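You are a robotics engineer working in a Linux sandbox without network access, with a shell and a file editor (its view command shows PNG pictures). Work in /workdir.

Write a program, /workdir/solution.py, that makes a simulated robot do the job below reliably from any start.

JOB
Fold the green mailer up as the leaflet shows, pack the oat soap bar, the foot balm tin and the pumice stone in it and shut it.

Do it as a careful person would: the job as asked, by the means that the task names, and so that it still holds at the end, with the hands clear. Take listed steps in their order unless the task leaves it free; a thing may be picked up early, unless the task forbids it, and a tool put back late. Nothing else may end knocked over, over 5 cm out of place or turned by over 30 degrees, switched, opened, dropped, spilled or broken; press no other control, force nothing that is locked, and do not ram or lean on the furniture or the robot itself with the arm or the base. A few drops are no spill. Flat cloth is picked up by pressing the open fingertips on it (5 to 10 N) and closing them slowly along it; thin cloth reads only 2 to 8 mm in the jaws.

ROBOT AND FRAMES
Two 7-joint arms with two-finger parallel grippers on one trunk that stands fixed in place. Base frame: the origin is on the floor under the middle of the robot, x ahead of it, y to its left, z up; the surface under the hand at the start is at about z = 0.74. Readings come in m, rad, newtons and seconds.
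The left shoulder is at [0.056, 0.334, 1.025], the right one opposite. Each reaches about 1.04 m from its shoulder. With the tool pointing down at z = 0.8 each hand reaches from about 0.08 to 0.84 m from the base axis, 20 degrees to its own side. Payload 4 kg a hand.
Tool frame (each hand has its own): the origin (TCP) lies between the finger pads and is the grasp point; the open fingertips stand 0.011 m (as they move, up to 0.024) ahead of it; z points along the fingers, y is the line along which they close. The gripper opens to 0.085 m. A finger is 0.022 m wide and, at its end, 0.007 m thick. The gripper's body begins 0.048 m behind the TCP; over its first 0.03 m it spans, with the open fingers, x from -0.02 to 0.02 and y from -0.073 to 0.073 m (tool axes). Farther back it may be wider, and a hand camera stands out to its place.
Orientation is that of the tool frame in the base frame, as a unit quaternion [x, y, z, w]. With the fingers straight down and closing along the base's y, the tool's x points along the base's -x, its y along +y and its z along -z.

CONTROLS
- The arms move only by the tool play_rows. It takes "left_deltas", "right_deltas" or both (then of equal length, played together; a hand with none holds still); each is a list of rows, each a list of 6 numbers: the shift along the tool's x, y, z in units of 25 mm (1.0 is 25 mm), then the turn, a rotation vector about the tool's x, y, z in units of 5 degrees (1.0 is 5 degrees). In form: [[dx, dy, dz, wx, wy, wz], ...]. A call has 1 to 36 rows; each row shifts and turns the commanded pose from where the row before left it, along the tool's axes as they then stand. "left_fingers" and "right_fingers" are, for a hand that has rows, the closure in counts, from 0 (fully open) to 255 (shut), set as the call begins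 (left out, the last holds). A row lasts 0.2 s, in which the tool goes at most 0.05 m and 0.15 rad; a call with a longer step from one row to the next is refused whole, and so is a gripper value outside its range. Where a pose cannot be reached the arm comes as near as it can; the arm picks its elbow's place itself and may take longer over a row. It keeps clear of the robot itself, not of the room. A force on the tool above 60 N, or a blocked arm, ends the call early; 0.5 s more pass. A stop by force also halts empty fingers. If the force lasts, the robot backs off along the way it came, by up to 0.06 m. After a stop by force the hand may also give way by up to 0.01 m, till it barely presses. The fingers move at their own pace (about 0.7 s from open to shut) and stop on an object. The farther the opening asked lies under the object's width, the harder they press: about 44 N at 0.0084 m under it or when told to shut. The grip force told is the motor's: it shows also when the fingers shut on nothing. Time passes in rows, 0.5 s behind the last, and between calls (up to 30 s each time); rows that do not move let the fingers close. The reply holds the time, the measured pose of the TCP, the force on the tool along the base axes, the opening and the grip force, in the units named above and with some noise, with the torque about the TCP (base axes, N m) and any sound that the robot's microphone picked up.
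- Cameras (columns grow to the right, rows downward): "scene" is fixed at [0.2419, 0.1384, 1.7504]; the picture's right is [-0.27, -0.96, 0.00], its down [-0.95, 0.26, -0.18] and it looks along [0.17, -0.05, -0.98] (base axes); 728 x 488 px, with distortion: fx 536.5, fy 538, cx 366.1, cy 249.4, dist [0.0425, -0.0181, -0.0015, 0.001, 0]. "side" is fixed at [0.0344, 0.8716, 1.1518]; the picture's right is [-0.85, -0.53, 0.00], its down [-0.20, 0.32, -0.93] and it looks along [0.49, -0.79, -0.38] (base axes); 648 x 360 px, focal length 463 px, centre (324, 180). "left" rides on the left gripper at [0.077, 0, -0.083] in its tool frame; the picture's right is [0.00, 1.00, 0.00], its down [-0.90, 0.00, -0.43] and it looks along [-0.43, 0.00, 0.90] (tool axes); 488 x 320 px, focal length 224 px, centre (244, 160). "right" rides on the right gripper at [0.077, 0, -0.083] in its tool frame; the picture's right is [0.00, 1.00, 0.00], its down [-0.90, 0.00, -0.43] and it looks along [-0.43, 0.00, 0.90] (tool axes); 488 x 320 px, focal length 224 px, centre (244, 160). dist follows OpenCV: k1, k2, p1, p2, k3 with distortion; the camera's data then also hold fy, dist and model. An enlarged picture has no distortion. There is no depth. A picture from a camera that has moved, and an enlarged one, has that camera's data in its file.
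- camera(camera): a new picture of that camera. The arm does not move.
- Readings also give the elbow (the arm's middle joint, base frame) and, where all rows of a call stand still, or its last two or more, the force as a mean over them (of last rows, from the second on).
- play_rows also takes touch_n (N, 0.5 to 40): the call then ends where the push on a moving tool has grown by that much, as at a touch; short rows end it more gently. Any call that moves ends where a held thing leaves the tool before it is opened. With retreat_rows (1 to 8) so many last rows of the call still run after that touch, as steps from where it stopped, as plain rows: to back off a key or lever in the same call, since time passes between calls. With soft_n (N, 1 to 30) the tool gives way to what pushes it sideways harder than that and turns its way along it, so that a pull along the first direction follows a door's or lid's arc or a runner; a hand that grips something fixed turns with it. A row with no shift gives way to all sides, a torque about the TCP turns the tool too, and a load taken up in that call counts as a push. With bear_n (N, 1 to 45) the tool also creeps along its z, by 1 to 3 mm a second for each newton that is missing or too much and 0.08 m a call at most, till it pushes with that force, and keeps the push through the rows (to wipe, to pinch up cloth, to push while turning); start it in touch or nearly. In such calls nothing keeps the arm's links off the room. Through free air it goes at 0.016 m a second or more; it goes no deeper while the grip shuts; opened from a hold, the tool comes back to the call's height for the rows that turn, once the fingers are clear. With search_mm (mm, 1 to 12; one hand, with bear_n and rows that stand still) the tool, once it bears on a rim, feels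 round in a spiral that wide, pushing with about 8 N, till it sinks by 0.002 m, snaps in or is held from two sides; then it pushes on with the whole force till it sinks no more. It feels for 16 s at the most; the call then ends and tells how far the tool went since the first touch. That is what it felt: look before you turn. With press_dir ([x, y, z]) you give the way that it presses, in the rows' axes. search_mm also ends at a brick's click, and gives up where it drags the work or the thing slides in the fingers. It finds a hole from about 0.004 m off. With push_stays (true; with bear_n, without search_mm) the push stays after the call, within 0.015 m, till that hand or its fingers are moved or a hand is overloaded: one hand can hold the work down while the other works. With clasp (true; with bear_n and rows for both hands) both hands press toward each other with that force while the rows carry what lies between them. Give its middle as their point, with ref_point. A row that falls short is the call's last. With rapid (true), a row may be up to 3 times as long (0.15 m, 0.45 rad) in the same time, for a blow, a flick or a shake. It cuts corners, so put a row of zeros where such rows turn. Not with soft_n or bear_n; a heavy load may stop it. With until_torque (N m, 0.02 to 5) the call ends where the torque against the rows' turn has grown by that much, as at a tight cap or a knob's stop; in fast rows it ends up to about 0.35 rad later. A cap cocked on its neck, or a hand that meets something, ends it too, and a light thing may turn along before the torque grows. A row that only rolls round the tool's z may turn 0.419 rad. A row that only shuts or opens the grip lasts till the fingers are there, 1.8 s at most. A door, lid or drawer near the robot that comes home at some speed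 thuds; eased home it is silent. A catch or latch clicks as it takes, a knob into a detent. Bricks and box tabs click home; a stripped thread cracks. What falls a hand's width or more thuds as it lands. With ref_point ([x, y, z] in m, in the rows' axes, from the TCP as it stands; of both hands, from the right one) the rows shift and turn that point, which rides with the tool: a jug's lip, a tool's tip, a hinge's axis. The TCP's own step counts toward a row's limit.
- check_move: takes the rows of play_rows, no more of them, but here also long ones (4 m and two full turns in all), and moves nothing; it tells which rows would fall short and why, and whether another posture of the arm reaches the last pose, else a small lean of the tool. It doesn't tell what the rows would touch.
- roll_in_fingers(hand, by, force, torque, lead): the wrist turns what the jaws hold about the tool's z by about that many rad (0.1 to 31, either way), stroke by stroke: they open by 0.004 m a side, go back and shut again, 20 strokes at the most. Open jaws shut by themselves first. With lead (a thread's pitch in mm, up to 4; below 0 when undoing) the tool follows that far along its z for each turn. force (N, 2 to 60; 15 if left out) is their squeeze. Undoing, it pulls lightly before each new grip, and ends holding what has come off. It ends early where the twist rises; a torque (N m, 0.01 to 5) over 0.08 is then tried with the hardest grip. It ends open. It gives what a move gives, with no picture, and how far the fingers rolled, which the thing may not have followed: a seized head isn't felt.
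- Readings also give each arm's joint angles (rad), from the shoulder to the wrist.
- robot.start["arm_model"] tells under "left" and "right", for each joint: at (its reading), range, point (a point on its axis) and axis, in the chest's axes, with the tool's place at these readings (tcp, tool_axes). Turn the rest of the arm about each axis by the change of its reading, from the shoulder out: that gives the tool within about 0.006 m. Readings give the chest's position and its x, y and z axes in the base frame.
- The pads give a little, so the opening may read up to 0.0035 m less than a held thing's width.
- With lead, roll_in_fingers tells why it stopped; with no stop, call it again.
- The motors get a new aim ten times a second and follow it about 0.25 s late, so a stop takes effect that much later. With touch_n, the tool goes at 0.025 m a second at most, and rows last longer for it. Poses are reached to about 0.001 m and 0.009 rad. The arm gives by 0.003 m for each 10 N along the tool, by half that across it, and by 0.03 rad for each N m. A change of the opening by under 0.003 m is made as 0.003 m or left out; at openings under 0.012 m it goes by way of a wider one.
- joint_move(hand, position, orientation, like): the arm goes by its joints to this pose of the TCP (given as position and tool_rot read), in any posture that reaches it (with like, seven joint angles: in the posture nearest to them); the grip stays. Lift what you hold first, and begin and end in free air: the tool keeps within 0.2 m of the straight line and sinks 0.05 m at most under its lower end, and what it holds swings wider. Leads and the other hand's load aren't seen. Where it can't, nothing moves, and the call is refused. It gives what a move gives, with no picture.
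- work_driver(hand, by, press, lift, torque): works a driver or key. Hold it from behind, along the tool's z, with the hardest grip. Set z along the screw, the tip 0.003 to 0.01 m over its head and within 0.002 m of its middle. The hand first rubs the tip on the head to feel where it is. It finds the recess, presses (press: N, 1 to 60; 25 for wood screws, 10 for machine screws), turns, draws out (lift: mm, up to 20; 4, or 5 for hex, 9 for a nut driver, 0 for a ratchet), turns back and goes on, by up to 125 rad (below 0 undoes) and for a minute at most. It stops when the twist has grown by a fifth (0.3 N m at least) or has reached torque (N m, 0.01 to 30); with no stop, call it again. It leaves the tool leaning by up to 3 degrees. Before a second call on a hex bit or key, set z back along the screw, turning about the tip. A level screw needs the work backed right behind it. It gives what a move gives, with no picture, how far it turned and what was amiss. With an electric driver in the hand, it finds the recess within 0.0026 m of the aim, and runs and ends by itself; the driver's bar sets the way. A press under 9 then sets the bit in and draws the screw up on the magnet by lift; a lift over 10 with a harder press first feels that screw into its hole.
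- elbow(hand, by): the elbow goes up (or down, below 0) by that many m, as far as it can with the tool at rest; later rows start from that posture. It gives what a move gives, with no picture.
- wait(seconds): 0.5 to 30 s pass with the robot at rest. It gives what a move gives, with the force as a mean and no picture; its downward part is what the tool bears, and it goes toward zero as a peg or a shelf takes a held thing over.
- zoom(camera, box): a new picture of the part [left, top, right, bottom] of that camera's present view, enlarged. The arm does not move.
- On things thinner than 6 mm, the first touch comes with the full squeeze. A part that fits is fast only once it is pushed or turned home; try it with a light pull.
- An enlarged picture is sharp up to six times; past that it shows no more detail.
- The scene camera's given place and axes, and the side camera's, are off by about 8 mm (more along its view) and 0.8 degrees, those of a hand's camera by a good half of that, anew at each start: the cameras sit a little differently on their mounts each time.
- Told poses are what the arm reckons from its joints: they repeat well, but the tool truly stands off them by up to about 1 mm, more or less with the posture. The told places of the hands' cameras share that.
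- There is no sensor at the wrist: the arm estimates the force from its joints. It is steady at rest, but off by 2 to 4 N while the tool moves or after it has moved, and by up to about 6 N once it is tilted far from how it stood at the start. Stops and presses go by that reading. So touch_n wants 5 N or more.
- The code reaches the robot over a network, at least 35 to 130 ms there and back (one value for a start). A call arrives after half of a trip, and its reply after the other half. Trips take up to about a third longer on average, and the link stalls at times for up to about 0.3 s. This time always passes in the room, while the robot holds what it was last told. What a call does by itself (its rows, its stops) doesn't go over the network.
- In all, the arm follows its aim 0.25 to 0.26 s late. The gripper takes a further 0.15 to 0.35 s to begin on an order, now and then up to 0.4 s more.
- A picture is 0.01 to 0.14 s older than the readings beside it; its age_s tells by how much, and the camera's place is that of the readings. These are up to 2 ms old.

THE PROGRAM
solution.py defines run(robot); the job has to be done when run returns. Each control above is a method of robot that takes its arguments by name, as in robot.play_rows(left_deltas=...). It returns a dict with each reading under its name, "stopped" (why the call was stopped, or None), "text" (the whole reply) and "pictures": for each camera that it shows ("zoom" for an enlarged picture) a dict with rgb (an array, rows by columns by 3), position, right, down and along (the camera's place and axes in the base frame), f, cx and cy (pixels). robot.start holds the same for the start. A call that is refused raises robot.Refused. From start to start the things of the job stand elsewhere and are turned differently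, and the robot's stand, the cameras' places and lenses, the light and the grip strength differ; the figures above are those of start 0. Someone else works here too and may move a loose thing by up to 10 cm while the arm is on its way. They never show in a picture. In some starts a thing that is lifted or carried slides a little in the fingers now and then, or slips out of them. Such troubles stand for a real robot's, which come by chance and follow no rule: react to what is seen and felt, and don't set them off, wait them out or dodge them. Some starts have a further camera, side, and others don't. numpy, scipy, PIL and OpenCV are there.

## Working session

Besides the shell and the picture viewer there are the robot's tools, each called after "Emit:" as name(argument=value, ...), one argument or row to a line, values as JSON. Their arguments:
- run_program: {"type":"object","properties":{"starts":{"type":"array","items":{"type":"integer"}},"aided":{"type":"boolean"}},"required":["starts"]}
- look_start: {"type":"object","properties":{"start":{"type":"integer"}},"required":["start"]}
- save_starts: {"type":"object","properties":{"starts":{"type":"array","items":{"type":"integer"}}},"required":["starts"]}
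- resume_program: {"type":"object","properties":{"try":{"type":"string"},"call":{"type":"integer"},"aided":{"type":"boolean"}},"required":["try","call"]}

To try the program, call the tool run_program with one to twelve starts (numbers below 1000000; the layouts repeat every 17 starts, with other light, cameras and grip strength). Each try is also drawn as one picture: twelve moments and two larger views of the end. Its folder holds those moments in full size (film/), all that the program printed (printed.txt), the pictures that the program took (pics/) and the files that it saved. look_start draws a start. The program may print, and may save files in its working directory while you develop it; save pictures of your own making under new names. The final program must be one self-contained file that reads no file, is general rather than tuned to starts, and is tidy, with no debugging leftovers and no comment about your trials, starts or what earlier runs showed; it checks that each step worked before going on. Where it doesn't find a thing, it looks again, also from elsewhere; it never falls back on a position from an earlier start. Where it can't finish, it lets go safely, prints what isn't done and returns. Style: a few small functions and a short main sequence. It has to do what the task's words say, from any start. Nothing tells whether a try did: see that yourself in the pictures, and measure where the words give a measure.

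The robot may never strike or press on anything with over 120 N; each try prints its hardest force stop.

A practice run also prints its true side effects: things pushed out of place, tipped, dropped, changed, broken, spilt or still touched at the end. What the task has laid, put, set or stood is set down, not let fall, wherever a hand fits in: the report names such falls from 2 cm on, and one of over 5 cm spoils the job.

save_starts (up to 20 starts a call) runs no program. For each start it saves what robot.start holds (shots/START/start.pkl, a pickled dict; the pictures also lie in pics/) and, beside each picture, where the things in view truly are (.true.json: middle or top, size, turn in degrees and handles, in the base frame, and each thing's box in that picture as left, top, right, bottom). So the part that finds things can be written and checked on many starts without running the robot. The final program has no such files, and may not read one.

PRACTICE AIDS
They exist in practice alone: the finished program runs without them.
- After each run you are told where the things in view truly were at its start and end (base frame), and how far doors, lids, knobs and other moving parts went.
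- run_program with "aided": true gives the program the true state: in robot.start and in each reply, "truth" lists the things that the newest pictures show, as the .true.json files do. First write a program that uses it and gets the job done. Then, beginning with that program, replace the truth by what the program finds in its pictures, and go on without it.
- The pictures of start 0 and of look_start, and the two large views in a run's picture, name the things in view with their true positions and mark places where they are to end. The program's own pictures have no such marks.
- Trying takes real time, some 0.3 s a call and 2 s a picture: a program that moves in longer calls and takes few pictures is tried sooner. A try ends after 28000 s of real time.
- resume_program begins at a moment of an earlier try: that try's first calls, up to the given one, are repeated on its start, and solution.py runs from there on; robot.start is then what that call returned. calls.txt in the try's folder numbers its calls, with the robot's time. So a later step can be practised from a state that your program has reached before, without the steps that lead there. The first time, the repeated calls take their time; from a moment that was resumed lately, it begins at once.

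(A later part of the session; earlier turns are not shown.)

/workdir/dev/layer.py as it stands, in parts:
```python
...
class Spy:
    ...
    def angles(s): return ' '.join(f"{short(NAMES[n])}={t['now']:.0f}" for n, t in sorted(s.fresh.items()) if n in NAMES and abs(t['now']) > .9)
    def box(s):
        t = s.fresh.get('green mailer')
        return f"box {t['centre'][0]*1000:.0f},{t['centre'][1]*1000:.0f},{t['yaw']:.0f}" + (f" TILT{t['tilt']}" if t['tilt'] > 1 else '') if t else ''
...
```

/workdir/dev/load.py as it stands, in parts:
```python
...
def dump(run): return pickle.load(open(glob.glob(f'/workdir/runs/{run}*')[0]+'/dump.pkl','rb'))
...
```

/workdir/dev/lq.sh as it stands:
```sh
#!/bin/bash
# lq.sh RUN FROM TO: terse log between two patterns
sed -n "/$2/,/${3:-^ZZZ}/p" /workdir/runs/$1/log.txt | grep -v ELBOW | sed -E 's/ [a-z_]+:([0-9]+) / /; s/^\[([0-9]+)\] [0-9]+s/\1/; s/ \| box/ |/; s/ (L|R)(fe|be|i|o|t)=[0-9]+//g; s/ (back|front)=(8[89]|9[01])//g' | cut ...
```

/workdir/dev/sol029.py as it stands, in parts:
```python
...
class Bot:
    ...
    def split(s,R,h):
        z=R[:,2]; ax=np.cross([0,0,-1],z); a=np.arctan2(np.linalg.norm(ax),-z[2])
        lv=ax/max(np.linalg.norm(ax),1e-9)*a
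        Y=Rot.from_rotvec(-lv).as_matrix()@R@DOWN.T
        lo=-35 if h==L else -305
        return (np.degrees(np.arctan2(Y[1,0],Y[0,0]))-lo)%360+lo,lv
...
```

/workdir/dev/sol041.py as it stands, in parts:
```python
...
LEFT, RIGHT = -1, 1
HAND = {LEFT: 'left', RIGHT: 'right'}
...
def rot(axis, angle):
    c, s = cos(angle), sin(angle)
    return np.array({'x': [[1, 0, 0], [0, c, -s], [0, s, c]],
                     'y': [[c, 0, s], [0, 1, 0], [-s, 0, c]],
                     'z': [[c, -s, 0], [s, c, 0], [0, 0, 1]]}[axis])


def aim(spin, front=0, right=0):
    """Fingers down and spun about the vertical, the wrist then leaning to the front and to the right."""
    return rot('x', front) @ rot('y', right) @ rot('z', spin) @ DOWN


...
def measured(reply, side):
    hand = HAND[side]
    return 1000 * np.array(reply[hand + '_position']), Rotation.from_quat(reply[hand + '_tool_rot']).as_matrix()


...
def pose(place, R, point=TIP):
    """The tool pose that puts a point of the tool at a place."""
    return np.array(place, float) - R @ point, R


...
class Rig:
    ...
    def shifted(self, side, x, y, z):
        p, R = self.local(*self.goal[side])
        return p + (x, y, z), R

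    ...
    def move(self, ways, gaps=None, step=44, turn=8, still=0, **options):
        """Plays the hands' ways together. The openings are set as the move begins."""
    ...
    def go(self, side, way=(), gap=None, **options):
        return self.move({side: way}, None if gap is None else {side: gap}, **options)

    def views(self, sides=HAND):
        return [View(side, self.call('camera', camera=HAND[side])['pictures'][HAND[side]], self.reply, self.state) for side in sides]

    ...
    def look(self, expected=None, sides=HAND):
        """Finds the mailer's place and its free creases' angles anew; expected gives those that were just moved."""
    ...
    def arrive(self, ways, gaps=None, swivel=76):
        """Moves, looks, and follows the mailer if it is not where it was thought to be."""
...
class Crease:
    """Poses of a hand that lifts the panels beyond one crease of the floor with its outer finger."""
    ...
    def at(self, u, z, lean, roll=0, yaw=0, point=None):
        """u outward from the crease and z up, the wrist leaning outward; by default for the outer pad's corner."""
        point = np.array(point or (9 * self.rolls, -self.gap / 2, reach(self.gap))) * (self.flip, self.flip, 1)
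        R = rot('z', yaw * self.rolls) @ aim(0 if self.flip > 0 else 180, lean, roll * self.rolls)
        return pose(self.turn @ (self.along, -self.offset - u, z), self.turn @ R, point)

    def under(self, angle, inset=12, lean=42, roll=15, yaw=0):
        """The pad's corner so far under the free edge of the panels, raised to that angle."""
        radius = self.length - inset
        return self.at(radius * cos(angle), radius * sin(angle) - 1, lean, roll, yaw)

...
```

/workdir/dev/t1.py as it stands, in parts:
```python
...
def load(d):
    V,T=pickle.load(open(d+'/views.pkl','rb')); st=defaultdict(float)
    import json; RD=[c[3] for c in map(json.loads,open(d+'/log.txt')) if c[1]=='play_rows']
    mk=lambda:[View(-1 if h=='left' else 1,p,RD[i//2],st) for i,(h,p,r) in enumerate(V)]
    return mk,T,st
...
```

View /workdir/runs/041_start105/film.png

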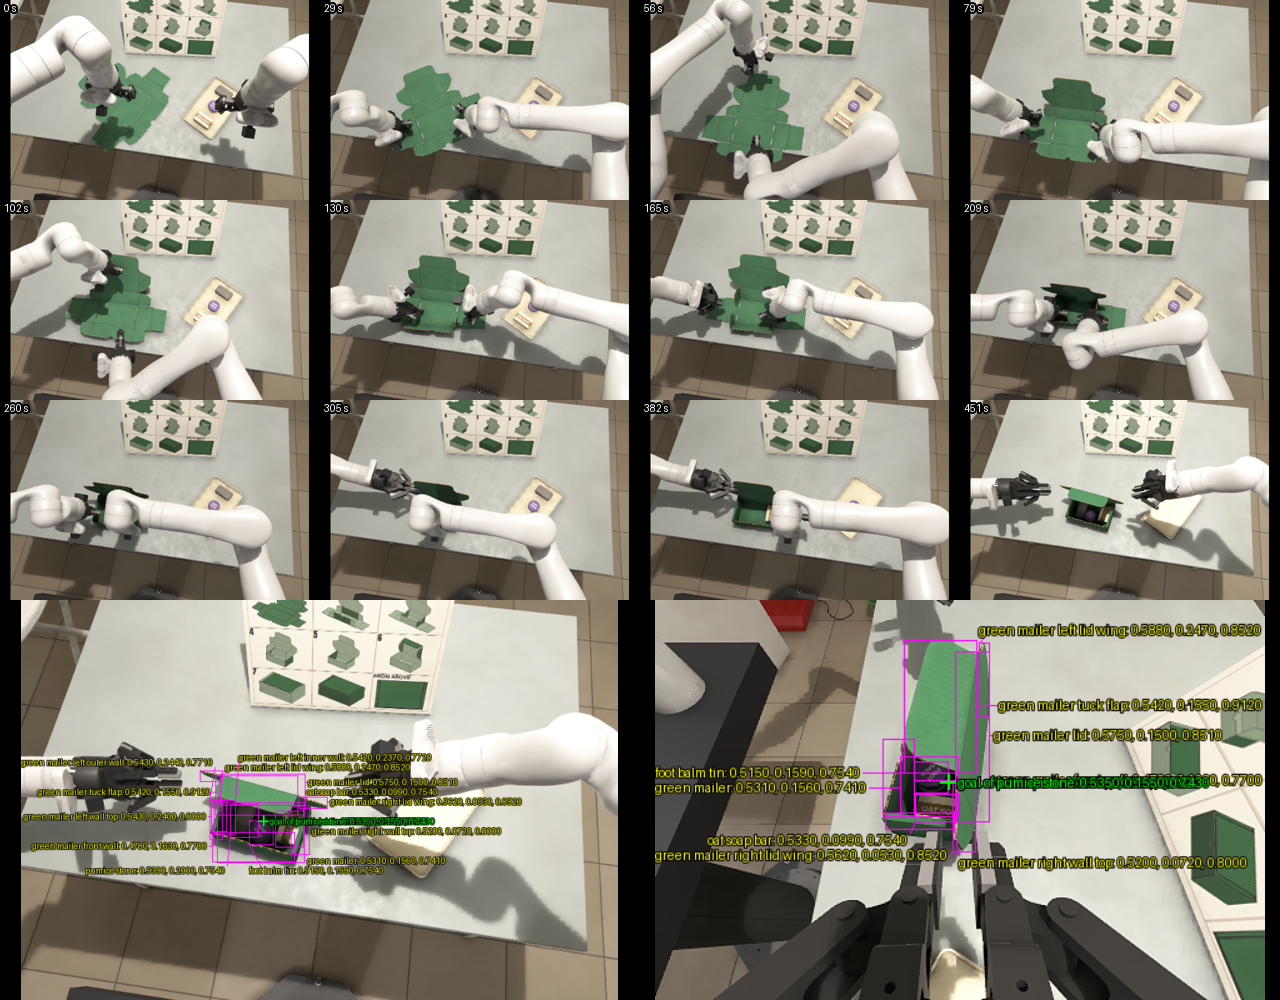

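```bash
cd /workdir; grep -E 'LOOK|==' runs/042_start105/log.txt | sed -E 's/ (L|R)(fe|be|i|o|t)=[-0-9\/]+//g' | cut -c1-120 | sed -n '6,60p'; for d in runs/03[7-9]* runs/04[02]*; do echo -n "$(basename $d) "; grep LOOK $d/log.txt | grep -o ' lid=[-0-9/]*' | sed 's/ lid=//' | awk 'NR==1||NR==4||NR==12||NR==16||NR==20{printf "%s ",$0}'; echo; done
```

```text
   LOOK[33] err 2.2,-0.2,0.1 q0.97 0.2s 
   LOOK[36] err 2.9,0.4,0.0 q0.94 0.2s 
   LOOK[41] err 1.8,-0.2,0.2 q0.99 0.2s 
   LOOK[44] err 1.9,-0.3,0.2 q0.99 0.2s 
== raise_back
   LOOK[51] err 1.6,-0.6,0.1 q1.00 0.1s 
   LOOK[55] err 1.6,0.2,0.1 q1.00 0.1s 
   LOOK[61] err 1.1,-0.9,-0.2 q0.96 0.3s back=52/52 lid=10/10 tuck=3/2
== raise_front
   LOOK[66] err 1.6,0.5,0.1 q0.98 0.2s back=50/52 lid=9/10 tuck=3/2
   LOOK[71] err 2.2,-0.7,-0.1 q0.97 0.2s back=47/52 lid=9/10 tuck=3/2
   LOOK[76] err 2.8,-0.9,-0.1 q0.98 0.2s back=47/52 lid=9/10 tuck=3/2
   LOOK[80] err 1.8,-0.7,-0.1 q0.99 0.2s back=48/48 lid=11/10 tuck=1/1
   LOOK[89] err 3.9,-3.2,0.8 q0.97 0.4s back=46/47 front=56/59 lid=11/10 tuck=-2/1
== fold_right_ears
   LOOK[94] err 0.8,0.8,0.1 q0.78 0.2s back=46/47 front=60/59 lid=12/10 tuck=-2/1
   LOOK[100] err 1.3,0.4,0.5 q0.88 0.4s back=45/47 front=53/53 lid=16/10 tuck=-2/1
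   LOOK[105] err 1.1,0.3,0.3 q0.90 0.5s back=43/44 front=53/53 lid=18/10 tuck=-2/1
== fold_left_ears
   LOOK[110] err 0.9,0.3,0.3 q0.89 0.2s back=40/44 front=53/53 lid=19/10 tuck=-2/1
   LOOK[116] err 0.9,-0.0,0.5 q0.96 0.3s back=40/44 front=51/52 lid=15/10 tuck=-2/1
   LOOK[122] err 1.3,-0.1,0.7 q0.95 0.4s back=40/43 front=51/52 lid=16/9 tuck=-2/1
== stand_walls
   LOOK[127] err 1.4,-0.2,0.4 q0.99 0.2s back=43/43 front=51/52 lid=13/9 tuck=-2/1
   LOOK[134] err 1.8,0.2,0.5 q0.99 0.4s back=81/83 front=85/85 lid=12/9 tuck=-2/1
== roll_left_wall
   LOOK[141] err 0.7,0.1,0.7 q0.93 0.3s back=85/83 front=89/85 lid=7/9 tuck=1/1
   LOOK[147] err 0.8,0.2,0.3 q0.91 0.5s back=86/83 front=95/85 lid=4/9 tuck=4/1
== roll_right_wall
   LOOK[165] err 1.9,-0.2,0.5 q0.90 0.2s back=84/82 front=89/82 lid=6/9 tuck=6/1
   LOOK[171] err 2.3,0.6,-0.5 q0.94 0.4s back=82/82 front=86/82 lid=8/9 tuck=5/1
== finish_box
   LOOK[190] err 0.7,0.1,-0.5 q0.82 0.2s lid=-9/9 tuck=5/1
== hold_lid
   LOOK[204] err 0.8,0.3,-0.0 q0.95 0.2s lid=-5/9 tuck=5/1
== pack
   LOOK[210] err 0.9,8.3,-0.0 q0.95 1.7s lid=-5/8 tuck=5/1
037_start1 1/1 1/1 9/-0 -3/-0 -2/-0 
037_start13 5/5 4/4 5/4 3/3 -1/1 
037_start3 4/3 -1/3 7/2 2/2 -3/2 
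037_start4 6/7 9/6 10/6 5/6 -2/2 
037_start9 8/9 5/9 13/7 8/7 3/7 
038_start19 4/4 5/4 6/4 3/4 -2/1 
038_start22 2/3 4/3 4/3 2/2 -2/1 
038_start23 8/8 8/7 8/7 5/7 -1/3 
038_start24 4/4 -4/4 12/3 1/3 -4/3 
038_start25 11/10 10/10 14/9 7/9 -4/4 
038_start27 3/3 3/2 4/2 1/2 0/1 
039_start11 2/2 5/2 6/2 -0/1 -13/1 
039_start14 3/3 2/3 10/2 0/2 -10/1 
039_start15 3/4 3/3 10/3 3/3 -2/2 
039_start16 4/3 7/2 3/2 -0/2 -4/1 
039_start19 3/2 3/2 3/2 2/2 -3/1 
039_start23 10/10 11/9 13/9 8/8 -3/7 
039_start25 6/6 7/5 12/5 4/5 -6/4 
039_start27 1/2 3/2 4/1 1/1 -4/1 
040_start0 5/5 8/5 7/4 4/4 -4/3 
040_start14 3/2 4/1 7/1 -0/1 
040_start2 2/3 6/2 3/2 0/2 2/1 
040_start3 9/8 3/8 11/8 6/7 2/7 
040_start7 3/3 -3/3 13/2 2/2 -7/1 
040_start8 2/2 3/2 4/2 1/2 1/1 
042_start103 10/11 12/10 12/10 8/9 -4/8 
042_start105 10/10 9/10 16/9 4/9 -5/9 
```

```bash
cd /workdir; W=170 dev/lq.sh 042_start105 '== raise_back' '== raise_front'; W=170 dev/lq.sh 042_start103 '== hold_lid' '== pack';  W=170 dev/lq.sh 042_start103 '== bend_tuck' '== tuck_in'
```

```text
== raise_back
45 |l [-150,0,200] F[0,-1,1] g0/17 | 440,218,-89 
46 |r [150,0,200] F[-2,0,-2] g0/13 | 440,218,-89 
47 |l [-36,255,71] F[1,0,0] g50/0 |r [20,-42,60] F[-1,-1,-1] g0/14 | 440,218,-89 
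   LOOK[51] err 1.6,-0.6,0.1 q1.00 0.1s 
52 |l [-36,254,11] F[1,-1,2] g50/0 |r [20,-42,12] F[1,0,0] g0/13 | 440,218,-89 
53 |l [-36,254,1] F[1,-1,4] g50/0 |r [19,-42,6] F[2,-2,12] g0/14 | 440,219,-89 
   LOOK[55] err 1.6,0.2,0.1 q1.00 0.1s 
56 |l [-33,234,64] F[-2,1,1] g51/2 | 438,220,-88 back=9 lid=8 tuck=2
57 |l [-34,56,195] F[-2,1,1] g50/0 | 439,220,-88 back=72 front=1 lid=13 tuck=2
58 |l [-34,138,229] F[-2,0,1] g50/0 | 439,220,-88 back=52 front=1 lid=10 tuck=2
59 |l [-30,150,279] F[1,0,1] g50/0 | 439,220,-88 back=52 front=1 lid=10 tuck=2
   LOOK[61] err 1.1,-0.9,-0.2 q0.96 0.3s back=52/52 lid=10/10 tuck=3/2
== raise_front
== hold_lid
178 |l [-153,53,126] F[0,1,-2] g50/0 | 473,210,-90 lid=9 tuck=1
   LOOK[181] err -0.6,-0.7,-0.0 q0.97 0.2s lid=9/9 tuck=4/1
182 |l [-65,53,128] F[1,4,0] g50/0 | 473,210,-90 lid=9 tuck=1
183 |l [-62,53,127] F[1,3,0] g3/36 | 463,210,-90 TILT8 lid=8 tuck=1
== pack
== bend_tuck
246 |r [3,82,205] F[0,0,2] g0/29 | 471,210,-90 lid=2 tuck=-2
247 |r [-11,12,154] F[1,0,6] g0/29 | 469,212,-91 lid=2 tuck=110
248 |r [61,-1,243] F[0,1,1] g0/29 | 471,211,-90 lid=1 tuck=55
249 |r [171,30,203] F[0,0,1] g0/29 | 471,211,-90 lid=1 tuck=55
   LOOK[252] err -0.6,1.1,-0.1 q0.97 0.3s lid=0/1 tuck=55/55
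== fold_wings
253 |l [-62,53,128] F[0,2,-2] g32/0 | 471,211,-90 lid=7 tuck=55
254 |l [-122,21,192] F[0,1,-2] g32/0 | 471,211,-90 lid=7 tuck=55
   LOOK[256] err -1.6,1.6,0.3 q0.97 0.1s lid=6/7 tuck=56/55
257 |l [-16,37,177] F[1,1,0] g32/0 | 471,211,-90 lid=7 tuck=54
258 |l [-15,37,177] F[1,2,0] g3/36 | 480,211,-90 TILT2 lid=5 tuck=44
259 |r [151,95,135] F[0,0,4] g36/0 | 481,211,-90 TILT2 lid=5 tuck=44
261 |r [114,90,129] F[-1,0,2] g36/0 | 481,211,-90 TILT2 lid=5 tuck=44
262 |r [68,50,134] F[3,-1,1] g36/1 | 480,212,-90 TILT3 lid=3 Rw=116 tuck=46
263 |r [69,47,135] F[2,0,1] g15/3 | 482,211,-90 TILT2 lid=5 Rw=135 tuck=44
264 |r [76,48,135] F[2,1,2] g26/0 | 481,212,-91 TILT2 lid=5 Rw=105 tuck=44
265 |r [123,47,135] F[-1,1,2] g26/0 | 481,211,-90 TILT2 lid=5 Rw=69 tuck=44
266 |r [122,21,193] F[-1,-1,1] g32/0 | 481,211,-90 TILT2 lid=5 Rw=69 tuck=44
   LOOK[268] err -0.6,-1.0,-1.2 q0.89 0.3s Rw=59/69 lid=7/5 tuck=51/44
269 |l [-18,29,178] F[1,2,-2] g26/0 | 481,211,-90 lid=7 Rw=69 tuck=44
270 |l [-131,22,196] F[1,3,0] g26/0 | 481,211,-90 lid=7 Rw=69 tuck=44
271 |r [17,40,182] F[-1,1,3] g32/0 | 481,211,-90 lid=7 Rw=69 tuck=44
272 |r [17,38,181] F[-1,1,3] g3/35 | 488,213,-91 TILT2 lid=5 Rw=69 tuck=40
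273 |l [-151,95,133] F[-1,2,0] g36/0 | 489,213,-91 TILT2 lid=5 Rw=69 tuck=39
274 |l [-113,90,127] F[1,2,1] g36/0 | 490,214,-91 TILT2 lid=5 Rw=69 tuck=39
275 |l [-59,50,133] F[0,2,-3] g36/1 | 486,213,-91 TILT2 Lw=130 lid=2 Rw=69 tuck=42
276 |l [-60,48,133] F[1,3,-2] g15/2 | 486,214,-91 TILT2 Lw=149 lid=3 Rw=69 tuck=41
277 |l [-74,47,133] F[1,3,-1] g26/0 | 486,213,-90 TILT2 Lw=104 lid=3 Rw=69 tuck=41
278 |l [-122,46,134] F[0,2,1] g26/0 | 487,214,-91 TILT2 Lw=78 lid=4 Rw=69 tuck=40
279 |l [-122,24,195] F[-1,2,-2] g32/0 | 488,214,-91 TILT2 Lw=78 lid=4 Rw=69 tuck=40
   LOOK[281] err -2.1,0.2,1.0 q0.89 0.3s Lw=69/78 lid=6/4 tuck=50/40
282 |r [22,30,181] F[-1,1,2] g26/0 | 488,213,-91 Lw=78 lid=7 Rw=69 tuck=42
283 |r [133,24,198] F[0,-1,3] g26/0 | 488,213,-91 Lw=78 lid=7 Rw=69 tuck=42
284 |l [-122,48,133] F[1,3,0] g26/0 |r [122,47,135] F[1,-1,1] g26/0 | 488,213,-91 Lw=78 lid=7 Rw=69
   LOOK[286] err -1.1,0.6,0.2 q0.97 0.2s lid=7/7 tuck=41/42
287 |l [-97,47,133] F[2,3,0] g26/0 |r [97,48,134] F[1,1,2] g26/0 | 488,213,-91 Lw=78 lid=7 Rw=69
288 |l [-63,47,133] F[-2,2,-1] g26/0 |r [71,48,135] F[2,-1,2] g26/1 | 492,217,-92 Lw=138 lid=6 Rw=116 tuck=42
289 |l [-61,48,133] F[-4,4,0] g14/1 |r [69,47,135] F[1,-1,2] g16/1 | 494,218,-91 Lw=153 lid=6 Rw=119 tuck=42
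== tuck_in
```

```bash
cd /workdir; for d in runs/0[234]*; do n=$(sed -n '/== raise_back/,/== raise_front/p' $d/log.txt 2>/dev/null | grep -c 'LOOK.*back='); [ "$n" -gt 0 ] && echo -n "$(basename $d | sed 's/_start/:/')=$n "; done; echo
cat > dev/x1.py <<'E'
def experiment(rig):
    rig.goal = {side: measured(rig.reply, side) for side in HAND}
    rig.state.update(x=409, y=300, yaw=-89)
    crease, R = Crease(180, 54, 214.5, 25, 50), aim(0, 33, 20)
    beside = lambda z: crease.at(224.5, z, 4, 0, -5)
    rig.look({'back': 55, 'lid': 6, 'tuck': 2})
    rig.arrive({LEFT: [beside(70)], RIGHT: [rig.shifted(RIGHT, 0, 0, 15), pose((20, -42, 60), R)]}, {LEFT: 50}, 55)
    rig.move({LEFT: [beside(10)], RIGHT: [pose((20, -42, 12), R)]})
    rig.move({LEFT: [beside(-1.5)], RIGHT: [pose((20, -42, -3), R)]}, step=5)
    rig.look()
E
python3 dev/mk.py exp 042_start103 34 dev/x1.py
```

```text
031:0=2 031:1=2 031:12=2 031:3=2 031:9=2 032:1=3 032:12=1 032:3=1 032:9=1 037:1=1 037:13=1 037:3=1 037:4=1 037:9=1 038:19=1 038:22=1 038:23=1 038:24=1 038:25=1 038:27=1 039:11=1 039:14=1 039:15=1 039:16=1 039:19=1 039:23=1 039:25=1 039:27=1 040:0=1 040:14=1 040:2=1 040:3=1 040:7=1 040:8=1 042:103=1 042:105=1 
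042_start103 call 34
```

Emit:
resume_program(
  try="041_start103",
  call=47,
  aided=true,
)

```text
start 103: the program ran to its end; ended at 90 s after 9 calls; force stops 0; side effects: gift mailer is still touched; gift mailer flap is still touched; picture: runs/043_start103/film.png
truly, at the start (base frame, m): green mailer middle [0.368, 0.275, 0.741], turned -120.0 degrees; oat soap bar middle [0.339, -0.006, 0.755], turned -109.0 degrees; green mailer inside top [0.372, 0.273, 0.743], turned -120.0 degrees; foot balm tin middle [0.413, -0.032, 0.754], turned -109.0 degrees; pumice stone middle [0.486, -0.058, 0.755], turned -109.0 degrees; green mailer left inner wall middle [0.459, 0.432, 0.741], turned to 0.0 degrees (shut 90.0, open 0.0); green mailer left wall top middle [0.443, 0.405, 0.741], turned to 0.0 degrees (shut 90.0, open 0.0); green mailer left outer wall middle [0.427, 0.377, 0.741], turned to -0.0 degrees (shut 90.0, open 0.0); green mailer left back ear middle [0.493, 0.328, 0.741], turned to 0.0 degrees (shut 90.0, open 0.0); gift tray middle [0.413, -0.032, 0.746], turned -109.0 degrees; green mailer left front ear middle [0.352, 0.41, 0.741], turned to -0.0 degrees (shut 90.0, open 0.0); green mailer left lid wing middle [0.56, 0.277, 0.741], turned to 0.0 degrees (shut 90.0, open 0.0); green mailer right lid wing middle [0.462, 0.107, 0.741], turned to 0.0 degrees (shut 90.0, open 0.0); green mailer back wall middle [0.44, 0.233, 0.741], turned to -0.0 degrees (shut 90.0, open 0.0); green mailer front wall middle [0.297, 0.317, 0.741], turned to 0.0 degrees (shut 90.0, open 0.0); green mailer right back ear middle [0.384, 0.14, 0.741], turned to 0.0 degrees (shut 90.0, open 0.0)
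truly, at the end (base frame, m): green mailer middle [0.408, 0.302, 0.741], turned -89.0 degrees; oat soap bar middle [0.342, -0.006, 0.755], turned -110.0 degrees; green mailer inside top [0.412, 0.302, 0.743], turned -89.0 degrees; foot balm tin middle [0.416, -0.033, 0.754], turned -110.0 degrees; pumice stone middle [0.489, -0.06, 0.755], turned -110.0 degrees; green mailer tuck flap middle [0.65, 0.307, 0.743], turned to 0.6 degrees (shut 90.0, open 0.0); green mailer front wall middle [0.326, 0.3, 0.742], turned to 1.1 degrees (shut 90.0, open 0.0); green mailer right front ear middle [0.329, 0.191, 0.742], turned to 0.0 degrees (shut 90.0, open 0.0); green mailer lid middle [0.573, 0.305, 0.742], turned to 0.3 degrees (shut 90.0, open 0.0); green mailer right outer wall middle [0.411, 0.184, 0.742], turned to 0.6 degrees (shut 90.0, open 0.0); green mailer left lid wing middle [0.571, 0.404, 0.742], turned to 0.0 degrees (shut 90.0, open 0.0); green mailer right wall top middle [0.412, 0.152, 0.742], turned to 0.2 degrees (shut 90.0, open 0.0); green mailer left front ear middle [0.324, 0.408, 0.742], turned to 0.0 degrees (shut 90.0, open 0.0); green mailer back wall middle [0.491, 0.304, 0.741], turned to -0.0 degrees (shut 90.0, open 0.0); green mailer left outer wall middle [0.406, 0.419, 0.742], turned to 0.4 degrees (shut 90.0, open 0.0); green mailer right back ear middle [0.492, 0.195, 0.742], turned to 0.0 degrees (shut 90.0, open 0.0)
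truly, parts that move: green mailer left inner wall turns from 90 (shut) to 0 (open) degrees: 0 at the start, 0 to 0.1 on the way, 0.1 at the end; green mailer left wall top turns from 90 (shut) to 0 (open) degrees: 0 at the start, 0 to 0.2 on the way, 0.2 at the end; green mailer left outer wall turns from 90 (shut) to 0 (open) degrees: -0 at the start, -0 to 0.5 on the way, 0.4 at the end; green mailer left back ear turns from 90 (shut) to 0 (open) degrees: 0 at the start, 0 to 0 on the way, 0 at the end; green mailer left front ear turns from 90 (shut) to 0 (open) degrees: -0 at the start, -0 to -0 on the way, 0 at the end; green mailer left lid wing turns from 90 (shut) to 0 (open) degrees: 0 at the start, 0 to 0 on the way, 0 at the end; green mailer right lid wing turns from 90 (shut) to 0 (open) degrees: 0 at the start, 0 to 0 on the way, 0 at the end; green mailer back wall turns from 90 (shut) to 0 (open) degrees: -0 at the start, -0 to 8.7 on the way, -0 at the end
FAILED in experiment at call 43: the mailer is not seen as it should be
```

```bash
cd /workdir; cat runs/043_start103/log.txt | cut -c1-200; cat dev/ov.py; cat dev/load.py; cat dev/relook.py
```

```text
== experiment
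   LOOK[36] err -1.4,-0.1,-0.0 q0.96 0.4s back=5/4 lid=27/-1 tuck=-28/-1
[37] 87s experiment:1333 |l [-36,256,74] F[-3,0,0] g50/0 |r [21,-41,49] F[1,-1,2] g0/33 | box 408,301,-89 TILT2 back=4 front=1 lid=28
   LOOK[39] err -1.5,-0.4,-0.0 q0.89 0.2s back=3/4 lid=28/28 tuck=-5/1
[40] 88s experiment:1334 |l [-36,256,15] F[0,0,0] g50/0 |r [21,-41,7] F[2,-1,10] g0/33 | box 408,301,-89 front=1 lid=6
[41] 90s experiment:1335 |l [-36,256,2] F[1,-1,-1] g50/0 |r [21,-41,7] F[10,-5,31] g0/32 | box 408,302,-89 front=1
   LOOK[43] err -0.5,-0.4,-0.0 q0.89 2.2s back=3/-0 lid=28/0 tuck=-5/1
FAILED in experiment at call 43: the mailer is not seen as it should be
import sys
exec(open('/workdir/dev/load.py').read())
ims=[]
for a in sys.argv[1:]:
    run,ns=a.split(':'); D=pickle.load(open(f'/workdir/runs/{run}/dump.pkl','rb'))
    for n in map(int,ns.split(',')):
        v,st,T=view(D,n); L=[l for l in D['looks'] if l[0] in(n,n+1)]
        im=np.uint8(255*(v.rgb[...,::-1].clip(0,255)/255)**.7).copy()
        if L:
            st=defaultdict(float,L[0][4]); parts=slabs(st); used,normal,off,doubt=v.edges(st,parts,3); P=v.pixels(v.rim(st,parts)[0][used])
            for p,o in zip(P,off): cv2.circle(im,tuple(np.int32(p)),2,(0,255,255) if abs(o)<2.4 else (0,0,255) if o>0 else (255,0,0),-1)
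        cv2.putText(im,f'{run}:{n}',(4,14),0,.5,(0,0,255),1); ims.append(im)
while len(ims)%3: ims.append(ims[0]*0)
cv2.imwrite('/tmp/m.png',np.vstack([np.hstack(ims[i:i+3]) for i in range(0,len(ims),3)]))
import pickle,glob,cv2,numpy as np
exec(''.join(open(f).read() for f in sorted(glob.glob('/workdir/src/*.py'))))
np.set_printoptions(precision=1,suppress=True,linewidth=200)
def dump(run): return pickle.load(open(glob.glob(f'/workdir/runs/{run}*')[0]+'/dump.pkl','rb'))
def view(D,n):
    n,cam,p,reply,T,where,state=[q for q in D['pics'] if q[0]==n][0]
    st=defaultdict(float,state); p={**p,'rgb':cv2.imdecode(np.frombuffer(p['rgb'],np.uint8),1)}
    return View(-1 if cam=='left' else 1,p,reply,st),st,T
import sys
exec(open('/workdir/dev/load.py').read())
from types import SimpleNamespace as NS
E=[];_fit=fit
def fit(*a,**k):
    st,q=_fit(*a,**k); st['share']=q; return st,q
for d in sorted(sum((glob.glob(f'/workdir/runs/{a}*') for a in sys.argv[1:]),[])):
    D=pickle.load(open(d+'/dump.pkl','rb')); bad=[]
    for n,(b,sp),exp,sides,old in D['looks']:
        V=[view(D,n-1),view(D,n)]; T=V[1][2].get('green mailer')
        rig=NS(state=defaultdict(float,b),springy=set(sp),views=lambda s:[v[0] for v in V])
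        try: Rig.look(rig,exp)
        except Failed: bad.append(f'{n}:FAIL'); continue
        st=rig.state
        e=[np.hypot(st['x']-T['centre'][0]*1000,st['y']-T['centre'][1]*1000),abs(st['yaw']-T['yaw']),st['share']] if T else [0,0,st['share']]; E.append(e)
        if e[0]>3 or e[1]>1.5 or e[2]<.7: bad.append(f'{n}:{e[0]:.1f},{e[1]:.1f},q{e[2]:.2f}')
    print(d.split('/')[-1],*bad)
E=np.array(E); print(len(E),E.mean(0).round(2).tolist(),np.percentile(E,[2,95],axis=0).round(2).tolist())
```

```bash
cd /workdir; cat > dev/x1.py <<'E'
def experiment(rig):
    crease = Crease(180, 54, 214.5, 25, 50)
    rig.goal = {side: measured(rig.reply, side) for side in HAND}
    p, R = rig.goal[LEFT]; q, S = crease.under(16, 2, 21, 24, 2)
    B = R @ S.T; yaw = np.degrees(np.arctan2(B[1, 0], B[0, 0])); o = p - rot('z', yaw) @ q
    rig.state.update(x=o[0], y=o[1], yaw=yaw); rig.robot.out.append(f'{o} {yaw}')
    rig.go(LEFT, still=1, gap=50)
    up = [crease.under(a, a / 12, 18 + a / 5, 24, 2) for a in (24, 30, 36, 42)]
    up += [crease.under(*k) for k in ((48, 6, 28, 22, 2), (54, 14, 30, 15), (60, 22, 30, 8), (68, 25, 25, 0))]
    for u in up:
        rig.go(LEFT, [u], step=27); rig.views([RIGHT]); rig.robot.out.append('      ' + rig.robot.box() + ' ' + rig.robot.angles())
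E
python3 dev/mk.py exp 042_start103 34 dev/x1.py
```

```text
042_start103 call 34
```

Emit:
resume_program(
  try="041_start103",
  call=44,
  aided=true,
)

```text
start 103: the program ran to its end; ended at 80 s after 17 calls; force stops 0; side effects: gift mailer is still touched; gift mailer flap is still touched; picture: runs/044_start103/film.png
truly, at the start (base frame, m): green mailer middle [0.368, 0.275, 0.741], turned -120.0 degrees; oat soap bar middle [0.339, -0.006, 0.755], turned -109.0 degrees; green mailer inside top [0.372, 0.273, 0.743], turned -120.0 degrees; foot balm tin middle [0.413, -0.032, 0.754], turned -109.0 degrees; pumice stone middle [0.486, -0.058, 0.755], turned -109.0 degrees; green mailer left inner wall middle [0.459, 0.432, 0.741], turned to 0.0 degrees (shut 90.0, open 0.0); green mailer left wall top middle [0.443, 0.405, 0.741], turned to 0.0 degrees (shut 90.0, open 0.0); green mailer left outer wall middle [0.427, 0.377, 0.741], turned to -0.0 degrees (shut 90.0, open 0.0); green mailer left back ear middle [0.493, 0.328, 0.741], turned to 0.0 degrees (shut 90.0, open 0.0); gift tray middle [0.413, -0.032, 0.746], turned -109.0 degrees; green mailer left front ear middle [0.352, 0.41, 0.741], turned to -0.0 degrees (shut 90.0, open 0.0); green mailer left lid wing middle [0.56, 0.277, 0.741], turned to 0.0 degrees (shut 90.0, open 0.0); green mailer right lid wing middle [0.462, 0.107, 0.741], turned to 0.0 degrees (shut 90.0, open 0.0); green mailer back wall middle [0.44, 0.233, 0.741], turned to -0.0 degrees (shut 90.0, open 0.0); green mailer front wall middle [0.297, 0.317, 0.741], turned to 0.0 degrees (shut 90.0, open 0.0); green mailer right back ear middle [0.384, 0.14, 0.741], turned to 0.0 degrees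 (shut 90.0, open 0.0)
truly, at the end (base frame, m): green mailer middle [0.408, 0.302, 0.743], turned -89.0 degrees; oat soap bar middle [0.342, -0.006, 0.755], turned -110.0 degrees; green mailer inside top [0.412, 0.303, 0.745], turned -89.0 degrees; foot balm tin middle [0.416, -0.033, 0.754], turned -110.0 degrees; pumice stone middle [0.489, -0.06, 0.755], turned -110.0 degrees; green mailer front wall middle [0.325, 0.3, 0.741], turned to 1.9 degrees (shut 90.0, open 0.0); green mailer tuck flap middle [0.535, 0.306, 0.897], turned to 5.0 degrees (shut 90.0, open 0.0); green mailer right front ear middle [0.329, 0.192, 0.742], turned to 0.0 degrees (shut 90.0, open 0.0); green mailer right outer wall middle [0.411, 0.185, 0.743], turned to 0.3 degrees (shut 90.0, open 0.0); green mailer lid middle [0.524, 0.305, 0.82], turned to 56.3 degrees (shut 90.0, open 0.0); green mailer back wall middle [0.488, 0.305, 0.757], turned to 21.9 degrees (shut 90.0, open 0.0); green mailer right wall top middle [0.412, 0.153, 0.744], turned to 0.2 degrees (shut 90.0, open 0.0); green mailer left front ear middle [0.323, 0.409, 0.742], turned to 0.0 degrees (shut 90.0, open 0.0); green mailer left lid wing middle [0.521, 0.404, 0.821], turned to 0.0 degrees (shut 90.0, open 0.0); green mailer left outer wall middle [0.405, 0.42, 0.743], turned to 0.2 degrees (shut 90.0, open 0.0); green mailer right back ear middle [0.49, 0.196, 0.756], turned to 0.0 degrees (shut 90.0, open 0.0)
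truly, parts that move: green mailer left inner wall turns from 90 (shut) to 0 (open) degrees: 0 at the start, 0 to 0.1 on the way, 0.1 at the end; green mailer left wall top turns from 90 (shut) to 0 (open) degrees: 0 at the start, 0 to 0.2 on the way, 0.2 at the end; green mailer left outer wall turns from 90 (shut) to 0 (open) degrees: -0 at the start, -0 to 0.2 on the way, 0.2 at the end; green mailer left back ear turns from 90 (shut) to 0 (open) degrees: 0 at the start, 0 to 0 on the way, 0 at the end; green mailer left front ear turns from 90 (shut) to 0 (open) degrees: -0 at the start, -0 to -0 on the way, 0 at the end; green mailer left lid wing turns from 90 (shut) to 0 (open) degrees: 0 at the start, 0 to 0 on the way, 0 at the end; green mailer right lid wing turns from 90 (shut) to 0 (open) degrees: 0 at the start, 0 to 0 on the way, 0 at the end; green mailer back wall turns from 90 (shut) to 0 (open) degrees: -0 at the start, -0 to 21.9 on the way, 21.9 at the end
DONE
```

```bash
cd /workdir; cat runs/044_start103/log.txt | cut -c1-200
```

```text
== experiment
[411.7 302.  740.4] -89.9034364764537
[35] 73s experiment:1333 |l [-33,233,64] F[1,3,-1] g50/1 | box 408,302,-89 back=9 lid=8 tuck=2
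[36] 74s experiment:1337 |l [-33,224,92] F[0,4,0] g50/2 | box 408,302,-89 back=12 front=1 lid=11 tuck=3
      box 408,302,-89 back=12 front=1 lid=11 tuck=3
[38] 74s experiment:1337 |l [-33,213,113] F[0,5,1] g51/1 | box 408,302,-89 back=15 front=1 lid=16 tuck=5
      box 408,302,-89 back=15 front=1 lid=16 tuck=5
[40] 75s experiment:1337 |l [-33,201,131] F[0,4,0] g50/2 | box 408,302,-89 back=16 front=1 lid=22 tuck=5
      box 408,302,-89 back=16 front=1 lid=22 tuck=5
[42] 76s experiment:1337 |l [-33,186,148] F[-1,3,-1] g50/1 | box 408,302,-89 back=18 front=1 lid=28 tuck=5
      box 408,302,-89 back=18 front=1 lid=27 tuck=5
[44] 77s experiment:1337 |l [-33,170,163] F[1,4,1] g50/1 | box 408,302,-89 TILT2 back=20 front=2 lid=32 tuck=5
      box 408,302,-89 TILT2 back=20 front=2 lid=32 tuck=5
[46] 78s experiment:1337 |l [-34,149,172] F[0,4,3] g50/1 | box 408,302,-89 back=20 front=1 lid=41 tuck=5
      box 408,302,-89 back=20 front=1 lid=41 tuck=5
[48] 79s experiment:1337 |l [-35,127,177] F[1,2,3] g50/1 | box 408,302,-89 back=20 front=1 lid=49 tuck=5
      box 408,302,-89 back=20 front=1 lid=49 tuck=5
[50] 80s experiment:1337 |l [-34,103,185] F[0,3,0] g50/1 | box 408,302,-89 TILT2 back=22 front=2 lid=56 tuck=5
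      box 408,302,-89 TILT2 back=22 front=2 lid=56 tuck=5
DONE
```

```bash
cd /workdir; cat > dev/scoop.py <<'E'
import pickle,glob,sys,numpy as np
R=[]
for d in sorted(sum((glob.glob(f'/workdir/runs/{a}*') for a in sys.argv[1:]),[])):
    try: D=pickle.load(open(d+'/dump.pkl','rb')); n0=D['marks']['raise_back']['n']
    except Exception: continue
    L=[l for l in D['looks'] if l[0]>n0]; st=L[1][4]; n=L[1][0]
    C={c[0]:c for c in D['calls']}
    def tr(n):
        T={t['name'].replace('green mailer ',''):t for t in C[n][4]}; return T
    a,b,c,e=tr(n-2),tr(n+1),tr(n+2),tr(n+3)
    g=lambda T,k:T.get(k,{}).get('now',np.nan)
    x=lambda T:T['green mailer']['centre'][0]*1000
    R.append((st['x']-x(b),d.split('/')[-1],st['x']-x(a),g(b,'back wall'),g(b,'lid'),g(b,'tuck flap'),g(c,'lid'),g(e,'lid'),g(e,'back wall'),C[n+1][3]['left_force'][0],C[n-2][3]['right_force'][2],C[n-2][3]['left_position'][2]*1000))
for r in sorted(R): print(f'{r[1]:14s} out {r[0]:4.1f} (look {r[2]:4.1f}) scoop b{r[3]:5.1f} l{r[4]:4.1f} t{r[5]:4.1f} | over l{r[6]:5.1f} | set l{r[7]:5.1f} b{r[8]:3.0f} Fx{r[9]:4.1f} hold{r[10]:3.0f} z{r[11]:.1f}')
E
python3 dev/scoop.py 037 038 039 040 042
```

```text
038_start22    out  1.1 (look  0.1) scoop b  8.9 l 8.3 t 2.2 | over l  5.5 | set l  3.3 b 55 Fx 1.4 hold 16 z762.8
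040_start3     out  1.2 (look -0.8) scoop b  9.1 l 8.2 t 2.2 | over l 10.9 | set l  8.5 b 53 Fx 1.8 hold 15 z762.7
039_start23    out  1.4 (look -0.6) scoop b  8.6 l 8.6 t 2.4 | over l 12.5 | set l  9.9 b 52 Fx 4.4 hold 15 z762.7
039_start14    out  1.8 (look -1.2) scoop b  8.7 l 8.6 t 2.4 | over l  4.9 | set l  2.7 b 55 Fx 1.8 hold 14 z763.7
038_start23    out  1.8 (look -0.2) scoop b  9.0 l 8.3 t 2.2 | over l 10.2 | set l  7.8 b 53 Fx 4.6 hold 17 z762.7
037_start4     out  1.9 (look -0.1) scoop b  8.8 l 8.0 t 2.1 | over l  9.1 | set l  6.8 b 53 Fx 1.6 hold 13 z762.9
040_start14    out  2.1 (look -0.9) scoop b  9.0 l 8.3 t 2.2 | over l  4.3 | set l  2.2 b 55 Fx 1.5 hold 13 z763.5
038_start19    out  2.1 (look  0.1) scoop b  8.9 l 8.4 t 2.3 | over l  6.4 | set l  4.2 b 54 Fx 2.1 hold 14 z762.8
039_start25    out  2.1 (look  0.1) scoop b  9.0 l 8.0 t 2.1 | over l  8.1 | set l  6.0 b 54 Fx 1.3 hold 14 z763.3
040_start0     out  2.1 (look  0.1) scoop b  9.0 l 8.4 t 2.2 | over l  7.4 | set l  5.2 b 54 Fx 1.9 hold 15 z762.8
040_start7     out  2.1 (look -1.9) scoop b  9.2 l 8.0 t 2.1 | over l  4.8 | set l  2.6 b 55 Fx 4.0 hold 15 z762.8
040_start8     out  2.1 (look  0.1) scoop b  9.1 l 8.2 t 2.2 | over l  4.7 | set l  2.5 b 55 Fx-1.0 hold 15 z762.3
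038_start25    out  2.2 (look -0.8) scoop b  9.0 l 8.2 t 2.2 | over l 12.8 | set l 10.1 b 52 Fx 1.1 hold 14 z763.3
042_start105   out  2.2 (look  0.2) scoop b  8.9 l 8.1 t 2.1 | over l 13.3 | set l 10.5 b 52 Fx 1.2 hold 12 z762.5
040_start2     out  2.3 (look -0.7) scoop b  9.1 l 8.1 t 2.1 | over l  4.9 | set l  2.8 b 55 Fx 0.6 hold 14 z763.0
037_start3     out  2.3 (look -0.7) scoop b  9.0 l 8.2 t 2.1 | over l  5.0 | set l  3.0 b 55 Fx 2.4 hold 18 z763.1
039_start19    out  2.3 (look  0.3) scoop b  9.0 l 8.2 t 2.1 | over l  4.7 | set l  2.5 b 55 Fx 2.2 hold 13 z762.8
039_start15    out  2.4 (look  0.4) scoop b  8.9 l 8.1 t 2.1 | over l  6.3 | set l  4.2 b 54 Fx 0.6 hold 13 z762.7
039_start16    out  2.4 (look -1.6) scoop b  8.8 l 8.4 t 2.3 | over l  4.8 | set l  2.6 b 55 Fx 2.2 hold 12 z762.8
039_start27    out  2.4 (look  0.4) scoop b  8.9 l 8.1 t 2.1 | over l  4.4 | set l  2.2 b 55 Fx 3.9 hold 18 z762.9
037_start1     out  2.4 (look -1.6) scoop b  8.2 l 7.6 t 1.9 | over l  3.3 | set l  1.0 b 55 Fx-0.5 hold 11 z762.5
037_start13    out  2.6 (look -0.4) scoop b  9.0 l 8.1 t 2.2 | over l  6.7 | set l  4.6 b 54 Fx 0.1 hold 12 z763.2
037_start9     out  2.6 (look -0.4) scoop b  8.7 l 8.1 t 2.2 | over l 11.0 | set l  8.6 b 52 Fx 0.6 hold 14 z762.7
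038_start27    out  2.7 (look  0.7) scoop b  8.9 l 8.0 t 2.1 | over l  5.4 | set l  3.3 b 55 Fx 1.7 hold 18 z763.0
042_start103   out  3.1 (look  1.1) scoop b  8.7 l 8.0 t 2.1 | over l 13.4 | set l 10.6 b 51 Fx 2.0 hold 16 z762.9
039_start11    out  3.2 (look  1.2) scoop b  9.2 l 7.9 t 2.0 | over l  4.5 | set l  2.4 b 55 Fx 0.1 hold 15 z762.9
038_start24    out  3.8 (look  0.8) scoop b  8.8 l 7.8 t 2.0 | over l  6.0 | set l  3.8 b 54 Fx 0.3 hold 17 z763.2
```

```bash
cd /workdir; ls runs/044_start103/pics runs/044_start103/film; python3 - <<'E'
import cv2,glob,numpy as np
f=sorted(glob.glob('/workdir/runs/044_start103/pics/*right.png'))[-8:]
I=[cv2.imread(x) for x in f]
I=[I[i] for i in (0,1,3,4,5,7)]
cv2.imwrite('/tmp/m.png',np.vstack([np.hstack(I[:3]),np.hstack(I[3:])]))
E
```

```text
runs/044_start103/film:
00_0s.png
01_15s.png
02_22s.png
03_29s.png
04_34s.png
05_39s.png
06_51s.png
07_59s.png
08_65s.png
09_72s.png
10_77s.png
11_80s.png

runs/044_start103/pics:
058_right.json
058_right.png
060_right.json
060_right.png
062_right.json
062_right.png
064_right.json
064_right.png
067_right.json
067_right.png
069_right.json
069_right.png
071_right.json
071_right.png
073_right.json
073_right.png
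```

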